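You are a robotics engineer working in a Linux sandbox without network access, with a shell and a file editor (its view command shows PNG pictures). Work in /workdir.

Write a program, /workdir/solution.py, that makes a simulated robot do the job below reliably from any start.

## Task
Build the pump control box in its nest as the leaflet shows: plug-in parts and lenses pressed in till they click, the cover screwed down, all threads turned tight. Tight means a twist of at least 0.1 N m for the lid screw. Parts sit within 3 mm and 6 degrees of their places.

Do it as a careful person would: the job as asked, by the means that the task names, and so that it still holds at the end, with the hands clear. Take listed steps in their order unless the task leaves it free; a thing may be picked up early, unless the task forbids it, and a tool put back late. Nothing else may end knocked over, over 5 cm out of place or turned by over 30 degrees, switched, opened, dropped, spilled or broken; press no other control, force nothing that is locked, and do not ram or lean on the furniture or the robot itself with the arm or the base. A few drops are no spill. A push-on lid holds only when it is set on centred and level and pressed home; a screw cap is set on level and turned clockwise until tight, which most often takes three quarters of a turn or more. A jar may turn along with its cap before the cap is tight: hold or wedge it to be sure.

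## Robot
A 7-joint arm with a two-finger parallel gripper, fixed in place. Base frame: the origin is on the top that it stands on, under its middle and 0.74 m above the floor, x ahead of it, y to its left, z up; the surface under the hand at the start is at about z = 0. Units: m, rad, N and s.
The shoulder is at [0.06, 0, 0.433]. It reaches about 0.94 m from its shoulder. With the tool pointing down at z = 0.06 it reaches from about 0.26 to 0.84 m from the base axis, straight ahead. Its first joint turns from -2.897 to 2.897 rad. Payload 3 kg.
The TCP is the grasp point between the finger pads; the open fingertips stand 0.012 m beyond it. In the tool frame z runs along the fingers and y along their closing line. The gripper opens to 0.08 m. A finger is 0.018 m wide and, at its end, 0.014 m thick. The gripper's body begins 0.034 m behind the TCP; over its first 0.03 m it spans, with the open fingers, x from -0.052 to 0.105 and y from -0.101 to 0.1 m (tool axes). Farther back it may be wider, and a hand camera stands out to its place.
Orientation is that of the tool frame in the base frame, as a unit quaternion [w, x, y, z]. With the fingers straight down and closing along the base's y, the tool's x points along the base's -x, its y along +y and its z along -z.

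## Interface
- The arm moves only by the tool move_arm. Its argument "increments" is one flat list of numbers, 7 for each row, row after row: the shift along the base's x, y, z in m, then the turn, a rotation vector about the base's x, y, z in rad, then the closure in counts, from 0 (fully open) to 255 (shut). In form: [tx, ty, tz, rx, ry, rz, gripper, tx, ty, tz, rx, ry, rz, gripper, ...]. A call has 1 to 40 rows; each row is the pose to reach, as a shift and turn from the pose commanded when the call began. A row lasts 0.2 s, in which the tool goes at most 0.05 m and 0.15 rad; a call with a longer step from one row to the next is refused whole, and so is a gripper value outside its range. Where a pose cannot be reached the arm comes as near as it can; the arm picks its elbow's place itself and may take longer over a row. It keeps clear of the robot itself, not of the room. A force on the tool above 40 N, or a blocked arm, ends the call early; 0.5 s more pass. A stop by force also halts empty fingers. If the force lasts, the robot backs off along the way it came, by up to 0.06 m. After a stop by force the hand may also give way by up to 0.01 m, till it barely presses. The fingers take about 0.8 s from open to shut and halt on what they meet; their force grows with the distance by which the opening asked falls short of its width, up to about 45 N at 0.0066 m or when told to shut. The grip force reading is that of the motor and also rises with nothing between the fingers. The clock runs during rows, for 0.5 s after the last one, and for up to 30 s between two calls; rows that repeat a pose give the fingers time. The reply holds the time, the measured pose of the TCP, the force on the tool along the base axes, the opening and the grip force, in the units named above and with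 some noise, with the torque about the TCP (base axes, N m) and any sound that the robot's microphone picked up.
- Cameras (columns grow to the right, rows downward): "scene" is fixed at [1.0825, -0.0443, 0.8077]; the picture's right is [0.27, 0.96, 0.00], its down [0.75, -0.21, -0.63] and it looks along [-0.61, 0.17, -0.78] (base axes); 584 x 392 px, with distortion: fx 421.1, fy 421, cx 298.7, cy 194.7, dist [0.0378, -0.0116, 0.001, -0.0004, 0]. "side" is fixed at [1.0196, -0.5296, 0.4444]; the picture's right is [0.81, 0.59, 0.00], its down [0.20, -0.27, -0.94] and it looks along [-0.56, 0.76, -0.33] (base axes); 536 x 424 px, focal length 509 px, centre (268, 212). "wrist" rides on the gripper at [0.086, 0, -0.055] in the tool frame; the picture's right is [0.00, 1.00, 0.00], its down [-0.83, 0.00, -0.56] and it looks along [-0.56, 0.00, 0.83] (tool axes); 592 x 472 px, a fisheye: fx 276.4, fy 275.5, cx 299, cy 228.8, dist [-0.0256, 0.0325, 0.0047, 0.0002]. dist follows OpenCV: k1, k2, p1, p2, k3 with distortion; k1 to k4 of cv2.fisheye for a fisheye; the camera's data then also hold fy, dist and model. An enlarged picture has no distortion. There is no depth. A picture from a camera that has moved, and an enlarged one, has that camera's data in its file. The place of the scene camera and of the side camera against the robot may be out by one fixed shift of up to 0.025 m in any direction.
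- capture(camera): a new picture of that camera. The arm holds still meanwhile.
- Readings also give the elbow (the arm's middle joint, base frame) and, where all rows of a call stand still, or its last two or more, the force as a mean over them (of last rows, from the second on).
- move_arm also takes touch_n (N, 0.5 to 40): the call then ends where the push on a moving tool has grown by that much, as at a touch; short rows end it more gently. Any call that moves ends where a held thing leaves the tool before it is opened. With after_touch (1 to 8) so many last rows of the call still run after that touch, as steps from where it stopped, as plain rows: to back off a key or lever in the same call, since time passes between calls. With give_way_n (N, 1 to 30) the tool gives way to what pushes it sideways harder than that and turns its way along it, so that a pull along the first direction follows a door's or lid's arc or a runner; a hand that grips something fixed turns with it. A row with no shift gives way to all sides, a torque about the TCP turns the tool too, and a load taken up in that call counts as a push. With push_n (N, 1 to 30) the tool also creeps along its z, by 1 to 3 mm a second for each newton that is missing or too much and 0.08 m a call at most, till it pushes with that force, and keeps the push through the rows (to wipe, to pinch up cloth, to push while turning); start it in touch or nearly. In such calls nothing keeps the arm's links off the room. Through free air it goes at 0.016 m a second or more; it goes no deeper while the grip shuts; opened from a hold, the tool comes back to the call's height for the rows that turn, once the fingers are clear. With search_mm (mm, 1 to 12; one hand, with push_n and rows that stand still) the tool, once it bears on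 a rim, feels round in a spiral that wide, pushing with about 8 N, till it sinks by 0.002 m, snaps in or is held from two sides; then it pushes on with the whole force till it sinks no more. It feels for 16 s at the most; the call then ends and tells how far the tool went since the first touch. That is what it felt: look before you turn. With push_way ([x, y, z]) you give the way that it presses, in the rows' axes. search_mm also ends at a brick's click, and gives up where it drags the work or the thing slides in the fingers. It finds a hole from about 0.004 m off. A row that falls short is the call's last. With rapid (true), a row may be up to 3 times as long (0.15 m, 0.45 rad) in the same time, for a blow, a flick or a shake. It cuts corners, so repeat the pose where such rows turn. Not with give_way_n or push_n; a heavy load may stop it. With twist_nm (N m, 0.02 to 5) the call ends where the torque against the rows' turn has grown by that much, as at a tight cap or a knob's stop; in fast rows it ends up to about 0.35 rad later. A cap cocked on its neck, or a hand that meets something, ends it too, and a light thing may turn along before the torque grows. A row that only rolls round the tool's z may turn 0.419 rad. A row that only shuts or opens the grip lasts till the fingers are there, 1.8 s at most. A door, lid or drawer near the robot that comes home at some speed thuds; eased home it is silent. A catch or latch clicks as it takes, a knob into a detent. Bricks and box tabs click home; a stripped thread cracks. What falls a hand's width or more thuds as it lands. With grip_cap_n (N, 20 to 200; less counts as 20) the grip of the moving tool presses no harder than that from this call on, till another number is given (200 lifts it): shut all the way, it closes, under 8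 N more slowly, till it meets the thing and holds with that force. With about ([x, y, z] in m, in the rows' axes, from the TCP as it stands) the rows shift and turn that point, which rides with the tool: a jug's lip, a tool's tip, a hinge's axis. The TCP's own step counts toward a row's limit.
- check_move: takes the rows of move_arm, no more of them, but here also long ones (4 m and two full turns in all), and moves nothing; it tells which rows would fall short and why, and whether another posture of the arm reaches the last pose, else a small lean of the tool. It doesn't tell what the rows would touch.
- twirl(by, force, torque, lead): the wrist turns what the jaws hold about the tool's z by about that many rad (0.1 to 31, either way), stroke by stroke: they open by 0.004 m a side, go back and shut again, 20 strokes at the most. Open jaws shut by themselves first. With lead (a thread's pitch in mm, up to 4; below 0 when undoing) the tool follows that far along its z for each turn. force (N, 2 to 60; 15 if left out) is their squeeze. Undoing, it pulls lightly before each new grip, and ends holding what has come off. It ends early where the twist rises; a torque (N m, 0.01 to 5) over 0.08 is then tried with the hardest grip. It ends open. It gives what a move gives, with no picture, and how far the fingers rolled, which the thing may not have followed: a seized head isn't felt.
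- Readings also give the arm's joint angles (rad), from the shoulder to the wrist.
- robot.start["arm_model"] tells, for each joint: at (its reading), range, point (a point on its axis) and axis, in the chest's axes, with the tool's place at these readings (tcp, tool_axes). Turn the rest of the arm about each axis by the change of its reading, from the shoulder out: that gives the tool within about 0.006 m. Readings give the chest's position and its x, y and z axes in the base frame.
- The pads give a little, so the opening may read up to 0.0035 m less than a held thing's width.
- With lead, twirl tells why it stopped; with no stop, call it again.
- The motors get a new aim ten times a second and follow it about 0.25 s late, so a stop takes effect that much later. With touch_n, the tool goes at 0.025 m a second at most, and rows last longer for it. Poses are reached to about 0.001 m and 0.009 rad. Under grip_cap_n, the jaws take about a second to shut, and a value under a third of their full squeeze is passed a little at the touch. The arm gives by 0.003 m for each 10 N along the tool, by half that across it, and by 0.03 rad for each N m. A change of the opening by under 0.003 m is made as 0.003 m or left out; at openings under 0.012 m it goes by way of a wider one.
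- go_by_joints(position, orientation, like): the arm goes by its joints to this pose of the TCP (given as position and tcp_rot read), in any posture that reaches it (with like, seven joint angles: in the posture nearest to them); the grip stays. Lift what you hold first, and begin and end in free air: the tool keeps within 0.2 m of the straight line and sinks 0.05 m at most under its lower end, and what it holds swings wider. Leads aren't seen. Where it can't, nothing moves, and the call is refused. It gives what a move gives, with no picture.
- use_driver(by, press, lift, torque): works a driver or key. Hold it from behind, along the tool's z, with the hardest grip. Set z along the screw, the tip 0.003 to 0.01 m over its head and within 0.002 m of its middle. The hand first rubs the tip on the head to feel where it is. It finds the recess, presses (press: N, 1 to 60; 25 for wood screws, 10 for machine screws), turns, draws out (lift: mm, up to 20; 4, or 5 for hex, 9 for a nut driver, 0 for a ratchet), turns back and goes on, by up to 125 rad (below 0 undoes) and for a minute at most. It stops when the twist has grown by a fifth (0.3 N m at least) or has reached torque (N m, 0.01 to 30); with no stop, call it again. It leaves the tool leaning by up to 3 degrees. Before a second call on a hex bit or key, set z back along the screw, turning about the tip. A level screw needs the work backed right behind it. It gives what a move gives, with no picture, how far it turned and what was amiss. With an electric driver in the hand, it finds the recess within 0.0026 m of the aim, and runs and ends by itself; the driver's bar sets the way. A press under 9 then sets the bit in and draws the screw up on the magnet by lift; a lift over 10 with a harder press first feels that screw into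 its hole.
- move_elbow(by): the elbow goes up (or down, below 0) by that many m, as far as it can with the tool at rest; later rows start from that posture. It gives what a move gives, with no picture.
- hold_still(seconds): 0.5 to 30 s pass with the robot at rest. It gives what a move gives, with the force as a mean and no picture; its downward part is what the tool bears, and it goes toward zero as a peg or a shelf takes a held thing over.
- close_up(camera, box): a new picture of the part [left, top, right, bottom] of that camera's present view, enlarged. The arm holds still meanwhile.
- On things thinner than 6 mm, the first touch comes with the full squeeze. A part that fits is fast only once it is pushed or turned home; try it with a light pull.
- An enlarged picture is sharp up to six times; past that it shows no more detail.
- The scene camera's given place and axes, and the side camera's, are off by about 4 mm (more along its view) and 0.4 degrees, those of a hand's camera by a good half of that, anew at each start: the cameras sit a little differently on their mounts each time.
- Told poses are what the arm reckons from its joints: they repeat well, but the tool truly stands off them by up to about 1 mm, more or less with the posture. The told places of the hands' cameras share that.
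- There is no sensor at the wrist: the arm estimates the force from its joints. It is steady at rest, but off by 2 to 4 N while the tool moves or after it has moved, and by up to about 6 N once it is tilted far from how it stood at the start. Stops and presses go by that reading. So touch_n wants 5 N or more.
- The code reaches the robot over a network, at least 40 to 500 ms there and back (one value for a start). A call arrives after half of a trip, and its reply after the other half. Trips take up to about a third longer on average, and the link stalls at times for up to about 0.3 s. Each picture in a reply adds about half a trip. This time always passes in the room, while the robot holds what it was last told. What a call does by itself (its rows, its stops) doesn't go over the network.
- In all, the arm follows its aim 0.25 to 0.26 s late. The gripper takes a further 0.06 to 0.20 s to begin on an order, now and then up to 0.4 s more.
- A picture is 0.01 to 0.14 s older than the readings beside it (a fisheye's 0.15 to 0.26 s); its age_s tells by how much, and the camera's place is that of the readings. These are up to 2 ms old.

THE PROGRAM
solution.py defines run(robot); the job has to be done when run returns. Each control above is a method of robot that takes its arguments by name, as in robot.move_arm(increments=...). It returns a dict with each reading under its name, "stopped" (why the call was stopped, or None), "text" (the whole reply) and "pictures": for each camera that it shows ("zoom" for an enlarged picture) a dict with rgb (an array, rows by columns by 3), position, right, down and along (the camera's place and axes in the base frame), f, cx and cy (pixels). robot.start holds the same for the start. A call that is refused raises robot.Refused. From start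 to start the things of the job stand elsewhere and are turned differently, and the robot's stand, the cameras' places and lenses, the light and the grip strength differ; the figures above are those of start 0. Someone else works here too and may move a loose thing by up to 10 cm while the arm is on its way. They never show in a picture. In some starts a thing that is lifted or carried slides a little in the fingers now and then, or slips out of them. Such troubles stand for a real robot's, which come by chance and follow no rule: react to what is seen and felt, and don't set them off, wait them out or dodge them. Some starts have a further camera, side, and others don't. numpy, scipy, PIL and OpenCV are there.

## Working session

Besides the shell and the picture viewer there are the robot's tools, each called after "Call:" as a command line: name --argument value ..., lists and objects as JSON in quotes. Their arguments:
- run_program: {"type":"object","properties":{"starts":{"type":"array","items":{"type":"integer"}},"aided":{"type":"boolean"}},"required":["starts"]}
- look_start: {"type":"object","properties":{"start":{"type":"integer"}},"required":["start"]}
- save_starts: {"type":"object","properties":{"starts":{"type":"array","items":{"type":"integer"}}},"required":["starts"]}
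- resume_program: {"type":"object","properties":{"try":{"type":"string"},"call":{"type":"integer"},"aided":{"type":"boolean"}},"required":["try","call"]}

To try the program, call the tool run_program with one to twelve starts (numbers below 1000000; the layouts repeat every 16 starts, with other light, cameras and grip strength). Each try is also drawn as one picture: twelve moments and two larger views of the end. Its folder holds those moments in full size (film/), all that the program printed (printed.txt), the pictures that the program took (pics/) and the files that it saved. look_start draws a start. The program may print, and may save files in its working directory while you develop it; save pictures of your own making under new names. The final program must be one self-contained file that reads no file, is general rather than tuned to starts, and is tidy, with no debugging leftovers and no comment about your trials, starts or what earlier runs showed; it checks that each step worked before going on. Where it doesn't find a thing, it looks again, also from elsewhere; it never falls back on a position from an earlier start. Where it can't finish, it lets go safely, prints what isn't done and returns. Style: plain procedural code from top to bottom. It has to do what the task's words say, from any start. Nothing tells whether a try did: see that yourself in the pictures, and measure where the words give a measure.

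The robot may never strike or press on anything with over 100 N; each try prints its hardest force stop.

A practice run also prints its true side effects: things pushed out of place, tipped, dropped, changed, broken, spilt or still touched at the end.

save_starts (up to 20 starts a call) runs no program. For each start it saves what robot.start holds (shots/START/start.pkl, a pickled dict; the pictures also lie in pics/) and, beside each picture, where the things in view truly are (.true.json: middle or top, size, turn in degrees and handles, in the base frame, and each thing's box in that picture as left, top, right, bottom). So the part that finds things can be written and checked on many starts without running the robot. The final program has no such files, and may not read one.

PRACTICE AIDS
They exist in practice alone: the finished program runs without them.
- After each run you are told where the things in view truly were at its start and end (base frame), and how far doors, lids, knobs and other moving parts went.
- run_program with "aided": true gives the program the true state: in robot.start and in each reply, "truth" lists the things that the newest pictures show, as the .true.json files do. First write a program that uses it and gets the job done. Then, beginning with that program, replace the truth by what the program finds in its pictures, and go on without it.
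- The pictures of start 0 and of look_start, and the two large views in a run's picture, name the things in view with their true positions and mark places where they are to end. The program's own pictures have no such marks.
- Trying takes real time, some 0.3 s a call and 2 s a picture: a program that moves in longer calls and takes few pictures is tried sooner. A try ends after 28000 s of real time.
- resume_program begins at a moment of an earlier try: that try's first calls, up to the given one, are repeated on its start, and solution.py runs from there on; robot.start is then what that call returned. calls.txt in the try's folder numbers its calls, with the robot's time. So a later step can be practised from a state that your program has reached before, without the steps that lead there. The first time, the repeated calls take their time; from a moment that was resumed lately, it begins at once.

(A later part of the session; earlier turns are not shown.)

Call:
run_program --starts '[57,60,61,62,63,64,65,66,68,69,72,73]' --aided true

```text
start 57: the program ran to its end; ended at 870 s after 378 calls; force stops 3, the hardest at 81 N; side effects: none; picture: runs/043_start57/film.png
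truly, at the start (base frame, m): cable grommet middle [0.268, 0.185, 0.009], turned -31.0 degrees; cable grommet middle [0.327, 0.115, 0.009], turned -20.0 degrees; cable grommet middle [0.213, 0.103, 0.009], turned -8.0 degrees; control board middle [0.201, 0.287, 0.014], turned -12.0 degrees; control box cover middle [-0.012, 0.269, 0.029], turned 7.0 degrees; mains plug middle [0.647, 0.182, 0.013], turned -17.0 degrees; motor plug middle [0.586, 0.055, 0.013], turned -30.0 degrees; sensor plug middle [0.74, 0.264, 0.013], turned -3.0 degrees; fuse carrier middle [0.721, 0.134, 0.012], turned -24.0 degrees; fuse carrier middle [0.845, 0.185, 0.012], turned 18.0 degrees; motor relay middle [0.622, 0.231, 0.018], turned 7.0 degrees; program module middle [0.742, 0.232, 0.016], turned 1.0 degrees; plug-in capacitor middle [0.789, 0.357, 0.022], turned 6.0 degrees; green lamp lens middle [0.625, 0.3, 0.014], turned 0.0 degrees; red lamp lens middle [0.67, 0.3, 0.014], turned 0.0 degrees; lid screw middle [0.715, 0.3, 0.016], turned 0.0 degrees
truly, at the end (base frame, m): cable grommet middle [0.268, 0.185, 0.009], turned -31.0 degrees; cable grommet middle [0.327, 0.115, 0.009], turned -20.0 degrees; cable grommet middle [0.213, 0.103, 0.009], turned -8.0 degrees; control board middle [0.201, 0.287, 0.014], turned -12.0 degrees; control box cover middle [0.45, 0.265, 0.061], turned 0.0 degrees; mains plug middle [0.647, 0.182, 0.013], turned -17.0 degrees; motor plug middle [0.586, 0.055, 0.013], turned -30.0 degrees; sensor plug middle [0.74, 0.264, 0.013], turned -3.0 degrees; fuse carrier middle [0.721, 0.134, 0.012], turned -24.0 degrees; fuse carrier middle [0.845, 0.185, 0.012], turned 18.0 degrees; motor relay middle [0.622, 0.231, 0.018], turned 7.0 degrees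; program module middle [0.742, 0.232, 0.016], turned 1.0 degrees; plug-in capacitor middle [0.789, 0.357, 0.022], turned 6.0 degrees; green lamp lens middle [0.625, 0.3, 0.014], turned 0.0 degrees; red lamp lens middle [0.67, 0.3, 0.014], turned 0.0 degrees; lid screw middle [0.536, 0.265, 0.066], turned -16.0 degrees
real 1835 c63 cover: the hand has met something hard | c82 cover: the hand has met something hard | c104 cover: stopped in row 6: the held thing left the tool; the commanded p | c162 screw: dropped | c301 screw: dropped | GAVE UP screw | c378 The box is built.

start 60: the program ran to its end; ended at 2334 s after 1299 calls; force stops 22, the hardest at 74 N; side effects: none; picture: runs/043_start60/film.png
truly, at the start (base frame, m): cable grommet middle [0.351, 0.127, 0.009], turned -4.0 degrees; cable grommet middle [0.234, 0.156, 0.009], turned 20.0 degrees; cable grommet middle [0.274, 0.081, 0.009], turned 10.0 degrees; control board middle [0.212, 0.284, 0.014], turned -9.0 degrees; control box cover middle [-0.009, 0.318, 0.029], turned 12.0 degrees; mains plug middle [0.565, 0.071, 0.013], turned 17.0 degrees; motor plug middle [0.616, 0.056, 0.013], turned 0.0 degrees; sensor plug middle [0.709, 0.215, 0.013], turned -27.0 degrees; fuse carrier middle [0.714, 0.068, 0.012], turned -19.0 degrees; fuse carrier middle [0.864, 0.174, 0.012], turned -7.0 degrees; motor relay middle [0.626, 0.144, 0.018], turned 31.0 degrees; program module middle [0.613, 0.235, 0.016], turned -15.0 degrees; plug-in capacitor middle [0.757, 0.12, 0.022], turned -24.0 degrees; green lamp lens middle [0.625, 0.3, 0.014], turned 0.0 degrees; red lamp lens middle [0.671, 0.3, 0.014], turned 1.0 degrees; lid screw middle [0.715, 0.3, 0.016], turned 0.0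 degrees
truly, at the end (base frame, m): cable grommet middle [0.351, 0.127, 0.009], turned -4.0 degrees; cable grommet middle [0.234, 0.156, 0.009], turned 20.0 degrees; cable grommet middle [0.274, 0.081, 0.009], turned 10.0 degrees; control board middle [0.212, 0.284, 0.014], turned -9.0 degrees; control box cover middle [0.45, 0.265, 0.061], turned 0.0 degrees; mains plug middle [0.565, 0.071, 0.013], turned 17.0 degrees; motor plug middle [0.616, 0.056, 0.013], turned 0.0 degrees; sensor plug middle [0.709, 0.215, 0.013], turned -27.0 degrees; fuse carrier middle [0.714, 0.068, 0.012], turned -19.0 degrees; fuse carrier middle [0.864, 0.174, 0.012], turned -7.0 degrees; motor relay middle [0.626, 0.144, 0.018], turned 31.0 degrees; program module middle [0.613, 0.235, 0.016], turned -15.0 degrees; plug-in capacitor middle [0.757, 0.12, 0.022], turned -24.0 degrees; green lamp lens middle [0.625, 0.3, 0.014], turned 0.0 degrees; red lamp lens middle [0.671, 0.3, 0.014], turned 1.0 degrees; lid screw middle [0.364, 0.265, 0.066], turned -46.0 degrees
real 2674 w: the hand has met something hard | c869 screw: the hand has met something hard | c871 screw: it does not come tight | c952 screw: the hand has met something hard | c990 screw: the hand has met something hard | c1028 screw: the hand has met something hard | c1072 screw: the hand has met something hard | c1110 screw: the hand has met something hard | c1112 screw: it does not come tight | c1275 screw: dropped | c1296 screw: the hand has met something hard | GAVE UP screw | c1299 The box is built.

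start 61: the program ran to its end; ended at 1062 s after 408 calls; force stops 2, the hardest at 64 N; side effects: none; picture: runs/043_start61/film.png
truly, at the start (base frame, m): cable grommet middle [0.291, 0.109, 0.009], turned 29.0 degrees; cable grommet middle [0.336, 0.127, 0.009], turned -12.0 degrees; cable grommet middle [0.204, 0.1, 0.009], turned 41.0 degrees; control board middle [0.203, 0.305, 0.014], turned -2.0 degrees; control box cover middle [-0.039, 0.303, 0.029], turned 26.0 degrees; mains plug middle [0.537, 0.075, 0.013], turned -1.0 degrees; motor plug middle [0.596, 0.091, 0.013], turned -14.0 degrees; sensor plug middle [0.671, 0.263, 0.013], turned 32.0 degrees; fuse carrier middle [0.701, 0.052, 0.012], turned 26.0 degrees; fuse carrier middle [0.878, 0.187, 0.012], turned 8.0 degrees; motor relay middle [0.606, 0.355, 0.018], turned 13.0 degrees; program module middle [0.73, 0.352, 0.016], turned 17.0 degrees; plug-in capacitor middle [0.776, 0.148, 0.022], turned 0.0 degrees; green lamp lens middle [0.625, 0.3, 0.014], turned 0.0 degrees; red lamp lens middle [0.67, 0.3, 0.014], turned 0.0 degrees; lid screw middle [0.715, 0.3, 0.016], turned 0.0 degrees
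truly, at the end (base frame, m): cable grommet middle [0.291, 0.109, 0.009], turned 29.0 degrees; cable grommet middle [0.336, 0.127, 0.009], turned -12.0 degrees; cable grommet middle [0.204, 0.1, 0.009], turned 41.0 degrees; control board middle [0.203, 0.305, 0.014], turned -2.0 degrees; control box cover middle [0.45, 0.265, 0.061], turned 0.0 degrees; mains plug middle [0.537, 0.075, 0.013], turned -1.0 degrees; motor plug middle [0.596, 0.091, 0.013], turned -14.0 degrees; sensor plug middle [0.671, 0.263, 0.013], turned 32.0 degrees; fuse carrier middle [0.701, 0.052, 0.012], turned 26.0 degrees; fuse carrier middle [0.878, 0.187, 0.012], turned 8.0 degrees; motor relay middle [0.606, 0.355, 0.018], turned 13.0 degrees; program module middle [0.73, 0.352, 0.016], turned 17.0 degrees; plug-in capacitor middle [0.776, 0.148, 0.022], turned 0.0 degrees; green lamp lens middle [0.625, 0.3, 0.014], turned 0.0 degrees; red lamp lens middle [0.67, 0.3, 0.014], turned 0.0 degrees; lid screw middle [0.364, 0.266, 0.066], turned 8.0 degrees
real 2664 c62 cover: the hand has met something hard | c82 cover: the hand has met something hard | c140 screw: dropped | c299 screw: dropped | c331 screw: there is no room to take it | c362 screw: there is no room to take it | c406 screw: there is no room to take it | GAVE UP screw | c408 The box is built.

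start 62: the program ran to its end; ended at 1207 s after 424 calls; force stops 1, the hardest at 40 N; side effects: none; picture: runs/043_start62/film.png
truly, at the start (base frame, m): cable grommet middle [0.24, -0.146, 0.009], turned -32.0 degrees; cable grommet middle [0.217, 0.048, 0.009], turned -56.0 degrees; cable grommet middle [0.357, 0.094, 0.009], turned -13.0 degrees; control board middle [0.245, 0.14, 0.014], turned -43.0 degrees; control box cover middle [0.137, 0.33, 0.029], turned -60.0 degrees; mains plug middle [0.489, -0.251, 0.013], turned -34.0 degrees; motor plug middle [0.554, -0.179, 0.013], turned -54.0 degrees; sensor plug middle [0.481, -0.311, 0.013], turned -55.0 degrees; fuse carrier middle [0.664, -0.3, 0.012], turned -76.0 degrees; fuse carrier middle [0.711, -0.419, 0.012], turned -35.0 degrees; motor relay middle [0.376, -0.211, 0.018], turned -65.0 degrees; program module middle [0.539, -0.215, 0.016], turned -20.0 degrees; plug-in capacitor middle [0.535, -0.343, 0.022], turned -42.0 degrees; green lamp lens middle [0.583, -0.159, 0.014], turned -45.0 degrees; red lamp lens middle [0.615, -0.191, 0.014], turned -45.0 degrees; lid screw middle [0.647, -0.223, 0.016], turned -45.0 degrees
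truly, at the end (base frame, m): cable grommet middle [0.24, -0.146, 0.009], turned -32.0 degrees; cable grommet middle [0.217, 0.048, 0.009], turned -56.0 degrees; cable grommet middle [0.357, 0.094, 0.009], turned -13.0 degrees; control board middle [0.245, 0.14, 0.014], turned -43.0 degrees; control box cover middle [0.435, -0.06, 0.061], turned -45.0 degrees; mains plug middle [0.489, -0.251, 0.013], turned -34.0 degrees; motor plug middle [0.554, -0.179, 0.013], turned -54.0 degrees; sensor plug middle [0.481, -0.311, 0.013], turned -55.0 degrees; fuse carrier middle [0.456, -0.423, 0.014], turned -92.0 degrees; fuse carrier middle [0.711, -0.419, 0.012], turned -35.0 degrees; motor relay middle [0.376, -0.211, 0.018], turned -65.0 degrees; program module middle [0.539, -0.215, 0.016], turned -20.0 degrees; plug-in capacitor middle [0.535, -0.343, 0.022], turned -42.0 degrees; green lamp lens middle [0.583, -0.159, 0.014], turned -45.0 degrees; red lamp lens middle [0.615, -0.191, 0.014], turned -45.0 degrees; lid screw middle [0.374, 0.0, 0.066], turned -32.0 degrees
real 2728 c109 screw: dropped | c246 screw: dropped | c269 screw: the fingers have not found it | c308 screw: the fingers have not found it | c418 screw: it does not go in | GAVE UP screw | c424 The box is built.

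start 63: the program ran to its end; ended at 977 s after 386 calls; force stops 0; side effects: none; picture: runs/043_start63/film.png
truly, at the start (base frame, m): cable grommet middle [0.281, -0.086, 0.009], turned -33.0 degrees; cable grommet middle [0.23, -0.057, 0.009], turned -58.0 degrees; cable grommet middle [0.227, 0.022, 0.009], turned -45.0 degrees; control board middle [0.338, 0.077, 0.014], turned -36.0 degrees; control box cover middle [0.23, 0.266, 0.029], turned -50.0 degrees; mains plug middle [0.404, -0.299, 0.013], turned -48.0 degrees; motor plug middle [0.451, -0.371, 0.013], turned -50.0 degrees; sensor plug middle [0.637, -0.36, 0.013], turned -52.0 degrees; fuse carrier middle [0.667, -0.504, 0.012], turned -72.0 degrees; fuse carrier middle [0.607, -0.462, 0.012], turned -40.0 degrees; motor relay middle [0.606, -0.272, 0.018], turned -43.0 degrees; program module middle [0.768, -0.24, 0.016], turned -9.0 degrees; plug-in capacitor middle [0.714, -0.367, 0.022], turned -41.0 degrees; green lamp lens middle [0.654, -0.23, 0.014], turned -45.0 degrees; red lamp lens middle [0.686, -0.261, 0.014], turned -45.0 degrees; lid screw middle [0.718, -0.293, 0.016], turned -45.0 degrees
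truly, at the end (base frame, m): cable grommet middle [0.281, -0.086, 0.009], turned -33.0 degrees; cable grommet middle [0.23, -0.057, 0.009], turned -58.0 degrees; cable grommet middle [0.227, 0.022, 0.009], turned -45.0 degrees; control board middle [0.338, 0.077, 0.014], turned -36.0 degrees; control box cover middle [0.506, -0.13, 0.061], turned -46.0 degrees; mains plug middle [0.404, -0.299, 0.013], turned -48.0 degrees; motor plug middle [0.451, -0.371, 0.013], turned -50.0 degrees; sensor plug middle [0.637, -0.36, 0.013], turned -52.0 degrees; fuse carrier middle [0.667, -0.504, 0.012], turned -72.0 degrees; fuse carrier middle [0.607, -0.462, 0.012], turned -40.0 degrees; motor relay middle [0.606, -0.272, 0.018], turned -43.0 degrees; program module middle [0.768, -0.24, 0.016], turned -9.0 degrees; plug-in capacitor middle [0.714, -0.367, 0.022], turned -41.0 degrees; green lamp lens middle [0.654, -0.23, 0.014], turned -45.0 degrees; red lamp lens middle [0.686, -0.261, 0.014], turned -45.0 degrees; lid screw middle [0.566, -0.192, 0.066], turned 73.0 degrees
real 2621 c106 screw: dropped | c272 screw: dropped | c315 screw: there is no room to take it | c329 screw: there is no room to take it | c345 screw: there is no room to take it | c369 screw: the fingers have not found it | GAVE UP screw | c386 The box is built.

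start 64: the program ran to its end; ended at 975 s after 437 calls; force stops 1, the hardest at 40 N; side effects: none; picture: runs/043_start64/film.png
truly, at the start (base frame, m): cable grommet middle [0.391, 0.08, 0.009], turned -12.0 degrees; cable grommet middle [0.252, 0.163, 0.009], turned 11.0 degrees; cable grommet middle [0.177, 0.058, 0.009], turned 27.0 degrees; control board middle [0.207, 0.342, 0.014], turned -4.0 degrees; control box cover middle [-0.039, 0.327, 0.029], turned 10.0 degrees; mains plug middle [0.649, 0.135, 0.013], turned 36.0 degrees; motor plug middle [0.575, 0.079, 0.013], turned 10.0 degrees; sensor plug middle [0.754, 0.242, 0.013], turned 25.0 degrees; fuse carrier middle [0.792, 0.14, 0.012], turned 3.0 degrees; fuse carrier middle [0.86, 0.191, 0.012], turned -24.0 degrees; motor relay middle [0.637, 0.234, 0.018], turned 24.0 degrees; program module middle [0.576, 0.142, 0.016], turned -30.0 degrees; plug-in capacitor middle [0.727, 0.13, 0.022], turned -1.0 degrees; green lamp lens middle [0.625, 0.3, 0.014], turned 0.0 degrees; red lamp lens middle [0.67, 0.3, 0.014], turned 0.0 degrees; lid screw middle [0.715, 0.3, 0.016], turned 0.0 degrees
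truly, at the end (base frame, m): cable grommet middle [0.391, 0.08, 0.009], turned -12.0 degrees; cable grommet middle [0.252, 0.163, 0.009], turned 11.0 degrees; cable grommet middle [0.177, 0.058, 0.009], turned 27.0 degrees; control board middle [0.207, 0.342, 0.014], turned -4.0 degrees; control box cover middle [0.45, 0.265, 0.061], turned 0.0 degrees; mains plug middle [0.649, 0.135, 0.013], turned 36.0 degrees; motor plug middle [0.575, 0.079, 0.013], turned 10.0 degrees; sensor plug middle [0.754, 0.242, 0.013], turned 25.0 degrees; fuse carrier middle [0.792, 0.14, 0.012], turned 3.0 degrees; fuse carrier middle [0.86, 0.191, 0.012], turned -24.0 degrees; motor relay middle [0.637, 0.234, 0.018], turned 24.0 degrees; program module middle [0.576, 0.142, 0.016], turned -30.0 degrees; plug-in capacitor middle [0.727, 0.13, 0.022], turned -1.0 degrees; green lamp lens middle [0.625, 0.3, 0.014], turned 0.0 degrees; red lamp lens middle [0.67, 0.3, 0.014], turned 0.0 degrees; lid screw middle [0.536, 0.265, 0.066], turned -16.0 degrees
real 2081 c106 screw: it has left the fingers | c251 screw: dropped | c437 The box is built.

start 65: the program ran to its end; ended at 1091 s after 449 calls; force stops 0; side effects: none; picture: runs/043_start65/film.png
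truly, at the start (base frame, m): cable grommet middle [0.322, -0.048, 0.009], turned -58.0 degrees; cable grommet middle [0.276, -0.046, 0.009], turned -36.0 degrees; cable grommet middle [0.291, 0.029, 0.009], turned -1.0 degrees; control board middle [0.383, 0.078, 0.014], turned -39.0 degrees; control box cover middle [0.245, 0.285, 0.029], turned -37.0 degrees; mains plug middle [0.609, -0.278, 0.013], turned -3.0 degrees; motor plug middle [0.448, -0.346, 0.013], turned -39.0 degrees; sensor plug middle [0.597, -0.476, 0.013], turned -50.0 degrees; fuse carrier middle [0.561, -0.493, 0.012], turned -86.0 degrees; fuse carrier middle [0.709, -0.451, 0.012], turned -59.0 degrees; motor relay middle [0.438, -0.283, 0.018], turned -38.0 degrees; program module middle [0.5, -0.336, 0.016], turned -25.0 degrees; plug-in capacitor middle [0.732, -0.244, 0.022], turned -75.0 degrees; green lamp lens middle [0.654, -0.23, 0.014], turned -45.0 degrees; red lamp lens middle [0.686, -0.261, 0.014], turned -45.0 degrees; lid screw middle [0.718, -0.293, 0.016], turned -45.0 degrees
truly, at the end (base frame, m): cable grommet middle [0.32, -0.048, 0.009], turned -68.0 degrees; cable grommet middle [0.276, -0.046, 0.009], turned -36.0 degrees; cable grommet middle [0.291, 0.029, 0.009], turned -1.0 degrees; control board middle [0.383, 0.078, 0.014], turned -39.0 degrees; control box cover middle [0.532, -0.148, 0.069], turned -37.0 degrees; mains plug middle [0.609, -0.278, 0.013], turned -3.0 degrees; motor plug middle [0.448, -0.346, 0.013], turned -39.0 degrees; sensor plug middle [0.597, -0.476, 0.013], turned -50.0 degrees; fuse carrier middle [0.561, -0.493, 0.012], turned -86.0 degrees; fuse carrier middle [0.709, -0.451, 0.012], turned -59.0 degrees; motor relay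 middle [0.438, -0.283, 0.018], turned -38.0 degrees; program module middle [0.5, -0.336, 0.016], turned -25.0 degrees; plug-in capacitor middle [0.732, -0.244, 0.022], turned -75.0 degrees; green lamp lens middle [0.654, -0.23, 0.014], turned -45.0 degrees; red lamp lens middle [0.686, -0.261, 0.014], turned -45.0 degrees; lid screw middle [0.462, -0.096, 0.07], turned -123.0 degrees
real 2542 c109 screw: it has left the fingers | c313 screw: dropped | c360 screw: it is not in its seat | c381 screw: stopped in row 6: the held thing left the tool; the commanded p | c403 screw: stopped in row 20: the force on the tool changed by as much as  | c426 screw: stopped in row 20: the force on the tool changed by as much as  | c446 screw: the fingers have not found it | GAVE UP screw | c449 The box is built.

start 66: the program ran to its end; ended at 1062 s after 412 calls; force stops 0; side effects: none; picture: runs/043_start66/film.png
truly, at the start (base frame, m): cable grommet middle [0.401, 0.135, 0.009], turned -35.0 degrees; cable grommet middle [0.255, 0.172, 0.009], turned 11.0 degrees; cable grommet middle [0.191, 0.127, 0.009], turned -12.0 degrees; control board middle [0.232, 0.275, 0.014], turned 0.0 degrees; control box cover middle [0.008, 0.404, 0.029], turned 12.0 degrees; mains plug middle [0.611, 0.164, 0.013], turned -24.0 degrees; motor plug middle [0.668, 0.192, 0.013], turned 26.0 degrees; sensor plug middle [0.628, 0.05, 0.013], turned -16.0 degrees; fuse carrier middle [0.684, 0.123, 0.012], turned 16.0 degrees; fuse carrier middle [0.844, 0.099, 0.012], turned 18.0 degrees; motor relay middle [0.607, 0.252, 0.018], turned -11.0 degrees; program module middle [0.614, 0.124, 0.016], turned 9.0 degrees; plug-in capacitor middle [0.76, 0.23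, 0.022], turned -16.0 degrees; green lamp lens middle [0.625, 0.3, 0.014], turned 0.0 degrees; red lamp lens middle [0.67, 0.3, 0.014], turned 0.0 degrees; lid screw middle [0.715, 0.3, 0.016], turned 0.0 degrees
truly, at the end (base frame, m): cable grommet middle [0.401, 0.135, 0.009], turned -35.0 degrees; cable grommet middle [0.255, 0.172, 0.009], turned 11.0 degrees; cable grommet middle [0.191, 0.127, 0.009], turned -12.0 degrees; control board middle [0.232, 0.275, 0.014], turned 0.0 degrees; control box cover middle [0.45, 0.265, 0.061], turned 0.0 degrees; mains plug middle [0.611, 0.164, 0.013], turned -24.0 degrees; motor plug middle [0.668, 0.192, 0.013], turned 26.0 degrees; sensor plug middle [0.628, 0.05, 0.013], turned -16.0 degrees; fuse carrier middle [0.684, 0.123, 0.012], turned 16.0 degrees; fuse carrier middle [0.844, 0.099, 0.012], turned 18.0 degrees; motor relay middle [0.607, 0.252, 0.018], turned -11.0 degrees; program module middle [0.614, 0.124, 0.016], turned 9.0 degrees; plug-in capacitor middle [0.76, 0.23, 0.022], turned -16.0 degrees; green lamp lens middle [0.625, 0.3, 0.014], turned 0.0 degrees; red lamp lens middle [0.67, 0.3, 0.014], turned 0.0 degrees; lid screw middle [0.364, 0.266, 0.066], turned 117.0 degrees
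real 2638 c101 screw: dropped | c336 screw: dropped | c409 screw: there is no room to take it | GAVE UP screw | c412 The box is built.

start 68: the program ran to its end; ended at 979 s after 407 calls; force stops 0; side effects: none; picture: runs/043_start68/film.png
truly, at the start (base frame, m): cable grommet middle [0.383, 0.137, 0.009], turned -7.0 degrees; cable grommet middle [0.233, 0.204, 0.009], turned 1.0 degrees; cable grommet middle [0.171, 0.149, 0.009], turned -26.0 degrees; control board middle [0.213, 0.302, 0.014], turned 0.0 degrees; control box cover middle [-0.033, 0.328, 0.029], turned -39.0 degrees; mains plug middle [0.607, 0.259, 0.013], turned 16.0 degrees; motor plug middle [0.573, 0.069, 0.013], turned -8.0 degrees; sensor plug middle [0.752, 0.187, 0.013], turned -44.0 degrees; fuse carrier middle [0.681, 0.197, 0.012], turned -10.0 degrees; fuse carrier middle [0.825, 0.125, 0.012], turned -4.0 degrees; motor relay middle [0.657, 0.346, 0.018], turned -21.0 degrees; program module middle [0.727, 0.328, 0.016], turned -6.0 degrees; plug-in capacitor middle [0.657, 0.119, 0.022], turned -16.0 degrees; green lamp lens middle [0.625, 0.3, 0.014], turned 0.0 degrees; red lamp lens middle [0.67, 0.3, 0.014], turned 0.0 degrees; lid screw middle [0.715, 0.3, 0.016], turned 0.0 degrees
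truly, at the end (base frame, m): cable grommet middle [0.383, 0.137, 0.009], turned -7.0 degrees; cable grommet middle [0.233, 0.204, 0.009], turned 1.0 degrees; cable grommet middle [0.171, 0.149, 0.009], turned -26.0 degrees; control board middle [0.213, 0.302, 0.014], turned 0.0 degrees; control box cover middle [0.467, 0.248, 0.066], turned -12.0 degrees; mains plug middle [0.607, 0.259, 0.013], turned 16.0 degrees; motor plug middle [0.573, 0.069, 0.013], turned -8.0 degrees; sensor plug middle [0.752, 0.187, 0.013], turned -44.0 degrees; fuse carrier middle [0.681, 0.197, 0.012], turned -10.0 degrees; fuse carrier middle [0.825, 0.125, 0.012], turned -4.0 degrees; motor relay middle [0.657, 0.346, 0.018], turned -21.0 degrees; program module middle [0.727, 0.328, 0.016], turned -6.0 degrees; plug-in capacitor middle [0.657, 0.119, 0.022], turned -16.0 degrees; green lamp lens middle [0.625, 0.3, 0.014], turned 0.0 degrees; red lamp lens middle [0.67, 0.3, 0.014], turned 0.0 degrees; lid screw middle [0.383, 0.266, 0.067], turned -1.0 degrees
real 2520 : it has left the fingers | c281 screw: stopped in row 5: the held thing left the tool; the commanded p | c316 screw: the fingers have not found it | c339 screw: stopped in row 3: the held thing left the tool; the commanded p | c362 screw: stopped in row 4: the held thing left the tool; the commanded p | c385 screw: stopped in row 6: the held thing left the tool; the commanded p | c405 screw: stopped in row 19: the force on the tool changed by as much as  | GAVE UP screw | c407 The box is built.

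start 69: the program ran to its end; ended at 751 s after 259 calls; force stops 0; side effects: none; picture: runs/043_start69/film.png
truly, at the start (base frame, m): cable grommet middle [0.355, 0.112, 0.009], turned -39.0 degrees; cable grommet middle [0.215, 0.258, 0.009], turned 2.0 degrees; cable grommet middle [0.238, 0.21, 0.009], turned 13.0 degrees; control board middle [0.227, 0.343, 0.014], turned 2.0 degrees; control box cover middle [-0.011, 0.399, 0.029], turned -5.0 degrees; mains plug middle [0.666, 0.2, 0.013], turned 28.0 degrees; motor plug middle [0.547, 0.114, 0.013], turned -41.0 degrees; sensor plug middle [0.675, 0.252, 0.013], turned 30.0 degrees; fuse carrier middle [0.788, 0.209, 0.012], turned -33.0 degrees; fuse carrier middle [0.87, 0.163, 0.012], turned 25.0 degrees; motor relay middle [0.61, 0.253, 0.018], turned -20.0 degrees; program module middle [0.725, 0.238, 0.016], turned -18.0 degrees; plug-in capacitor middle [0.628, 0.139, 0.022], turned 24.0 degrees; green lamp lens middle [0.625, 0.3, 0.014], turned 0.0 degrees; red lamp lens middle [0.67, 0.3, 0.014], turned 0.0 degrees; control box shell middle [0.45, 0.265, 0.039], turned 0.0 degrees
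truly, at the end (base frame, m): cable grommet middle [0.355, 0.112, 0.009], turned -39.0 degrees; cable grommet middle [0.215, 0.258, 0.009], turned 2.0 degrees; cable grommet middle [0.238, 0.21, 0.009], turned 13.0 degrees; control board middle [0.227, 0.343, 0.014], turned 2.0 degrees; control box cover middle [0.451, 0.265, 0.061], turned 0.0 degrees; mains plug middle [0.666, 0.2, 0.013], turned 28.0 degrees; motor plug middle [0.547, 0.114, 0.013], turned -41.0 degrees; sensor plug middle [0.675, 0.252, 0.013], turned 30.0 degrees; fuse carrier middle [0.788, 0.209, 0.012], turned -33.0 degrees; fuse carrier middle [0.87, 0.163, 0.012], turned 25.0 degrees; motor relay middle [0.61, 0.253, 0.018], turned -20.0 degrees; program module middle [0.725, 0.238, 0.016], turned -18.0 degrees; plug-in capacitor middle [0.628, 0.139, 0.022], turned 24.0 degrees; green lamp lens middle [0.625, 0.3, 0.014], turned 0.0 degrees; red lamp lens middle [0.67, 0.3, 0.014], turned 0.0 degrees; lid screw middle [0.794, 0.335, 0.004], turned 149.0 degrees
real 2666 c107 screw: it has left the fingers | c141 screw: there is no room to take it | c155 screw: there is no room to take it | c169 screw: there is no room to take it | c183 screw: there is no room to take it | c197 screw: there is no room to take it | c217 screw: the fingers have not found it | c242 screw: the fingers have not found it | GAVE UP screw | c256 screw: dropped | GAVE UP screw | c259 The box is built.

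start 72: the program ran to its end; ended at 1004 s after 297 calls; force stops 0; side effects: none; picture: runs/043_start72/film.png
truly, at the start (base frame, m): cable grommet middle [0.293, -0.174, 0.009], turned -65.0 degrees; cable grommet middle [0.248, -0.069, 0.009], turned -49.0 degrees; cable grommet middle [0.255, 0.043, 0.009], turned -3.0 degrees; control board middle [0.364, 0.073, 0.014], turned -52.0 degrees; control box cover middle [0.261, 0.265, 0.029], turned -41.0 degrees; mains plug middle [0.507, -0.338, 0.013], turned -34.0 degrees; motor plug middle [0.551, -0.365, 0.013], turned -30.0 degrees; sensor plug middle [0.734, -0.363, 0.013], turned -23.0 degrees; fuse carrier middle [0.629, -0.459, 0.012], turned -88.0 degrees; fuse carrier middle [0.719, -0.414, 0.012], turned -9.0 degrees; motor relay middle [0.478, -0.292, 0.018], turned -43.0 degrees; program module middle [0.647, -0.302, 0.016], turned -25.0 degrees; plug-in capacitor middle [0.711, -0.204, 0.022], turned -32.0 degrees; green lamp lens middle [0.654, -0.23, 0.014], turned -45.0 degrees; red lamp lens middle [0.686, -0.261, 0.014], turned -45.0 degrees; lid screw middle [0.718, -0.293, 0.016], turned -45.0 degrees
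truly, at the end (base frame, m): cable grommet middle [0.293, -0.174, 0.009], turned -65.0 degrees; cable grommet middle [0.248, -0.069, 0.009], turned -49.0 degrees; cable grommet middle [0.255, 0.043, 0.009], turned -3.0 degrees; control board middle [0.364, 0.073, 0.014], turned -52.0 degrees; control box cover middle [0.462, -0.147, 0.067], turned -9.0 degrees; mains plug middle [0.507, -0.338, 0.013], turned -34.0 degrees; motor plug middle [0.551, -0.365, 0.013], turned -30.0 degrees; sensor plug middle [0.734, -0.363, 0.013], turned -23.0 degrees; fuse carrier middle [0.629, -0.459, 0.012], turned -88.0 degrees; fuse carrier middle [0.719, -0.414, 0.012], turned -9.0 degrees; motor relay middle [0.478, -0.292, 0.018], turned -43.0 degrees; program module middle [0.647, -0.302, 0.016], turned -25.0 degrees; plug-in capacitor middle [0.711, -0.204, 0.022], turned -32.0 degrees; green lamp lens middle [0.654, -0.23, 0.014], turned -45.0 degrees; red lamp lens middle [0.686, -0.261, 0.014], turned -45.0 degrees; lid screw middle [0.571, -0.201, 0.017], turned 51.0 degrees
real 2524 c100 screw: it has left the fingers | c171 screw: it is not in its seat | GAVE UP screw | c280 screw: dropped | GAVE UP screw | c297 The box is built.

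start 73: the program ran to its end; ended at 1043 s after 503 calls; force stops 2, the hardest at 94 N; side effects: none; picture: runs/043_start73/film.png
truly, at the start (base frame, m): cable grommet middle [0.268, 0.185, 0.009], turned -31.0 degrees; cable grommet middle [0.327, 0.115, 0.009], turned -20.0 degrees; cable grommet middle [0.213, 0.103, 0.009], turned -8.0 degrees; control board middle [0.201, 0.287, 0.014], turned -12.0 degrees; control box cover middle [-0.012, 0.269, 0.029], turned 7.0 degrees; mains plug middle [0.647, 0.182, 0.013], turned -17.0 degrees; motor plug middle [0.586, 0.055, 0.013], turned -30.0 degrees; sensor plug middle [0.74, 0.264, 0.013], turned -3.0 degrees; fuse carrier middle [0.721, 0.134, 0.012], turned -24.0 degrees; fuse carrier middle [0.845, 0.185, 0.012], turned 18.0 degrees; motor relay middle [0.622, 0.231, 0.018], turned 7.0 degrees; program module middle [0.742, 0.232, 0.016], turned 1.0 degrees; plug-in capacitor middle [0.789, 0.357, 0.022], turned 6.0 degrees; green lamp lens middle [0.625, 0.3, 0.014], turned 0.0 degrees; red lamp lens middle [0.67, 0.3, 0.014], turned 0.0 degrees; lid screw middle [0.715, 0.3, 0.016], turned 0.0 degrees
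truly, at the end (base frame, m): cable grommet middle [0.268, 0.185, 0.009], turned -31.0 degrees; cable grommet middle [0.327, 0.115, 0.009], turned -20.0 degrees; cable grommet middle [0.213, 0.103, 0.009], turned -8.0 degrees; control board middle [0.201, 0.287, 0.014], turned -12.0 degrees; control box cover middle [0.449, 0.265, 0.061], turned 0.0 degrees; mains plug middle [0.647, 0.182, 0.013], turned -17.0 degrees; motor plug middle [0.586, 0.055, 0.013], turned -30.0 degrees; sensor plug middle [0.74, 0.264, 0.013], turned -3.0 degrees; fuse carrier middle [0.721, 0.134, 0.012], turned -24.0 degrees; fuse carrier middle [0.845, 0.185, 0.012], turned 18.0 degrees; motor relay middle [0.622, 0.231, 0.018], turned 7.0 degrees; program module middle [0.742, 0.232, 0.016], turned 1.0 degrees; plug-in capacitor middle [0.789, 0.357, 0.022], turned 6.0 degrees; green lamp lens middle [0.625, 0.3, 0.014], turned 0.0 degrees; red lamp lens middle [0.67, 0.3, 0.014], turned 0.0 degrees; lid screw middle [0.536, 0.265, 0.066], turned -36.0 degrees
real 1414 c63 cover: the hand has met something hard | c101 cover: the hand has met something hard | c166 screw: dropped | c348 screw: dropped | c503 The box is built.
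```

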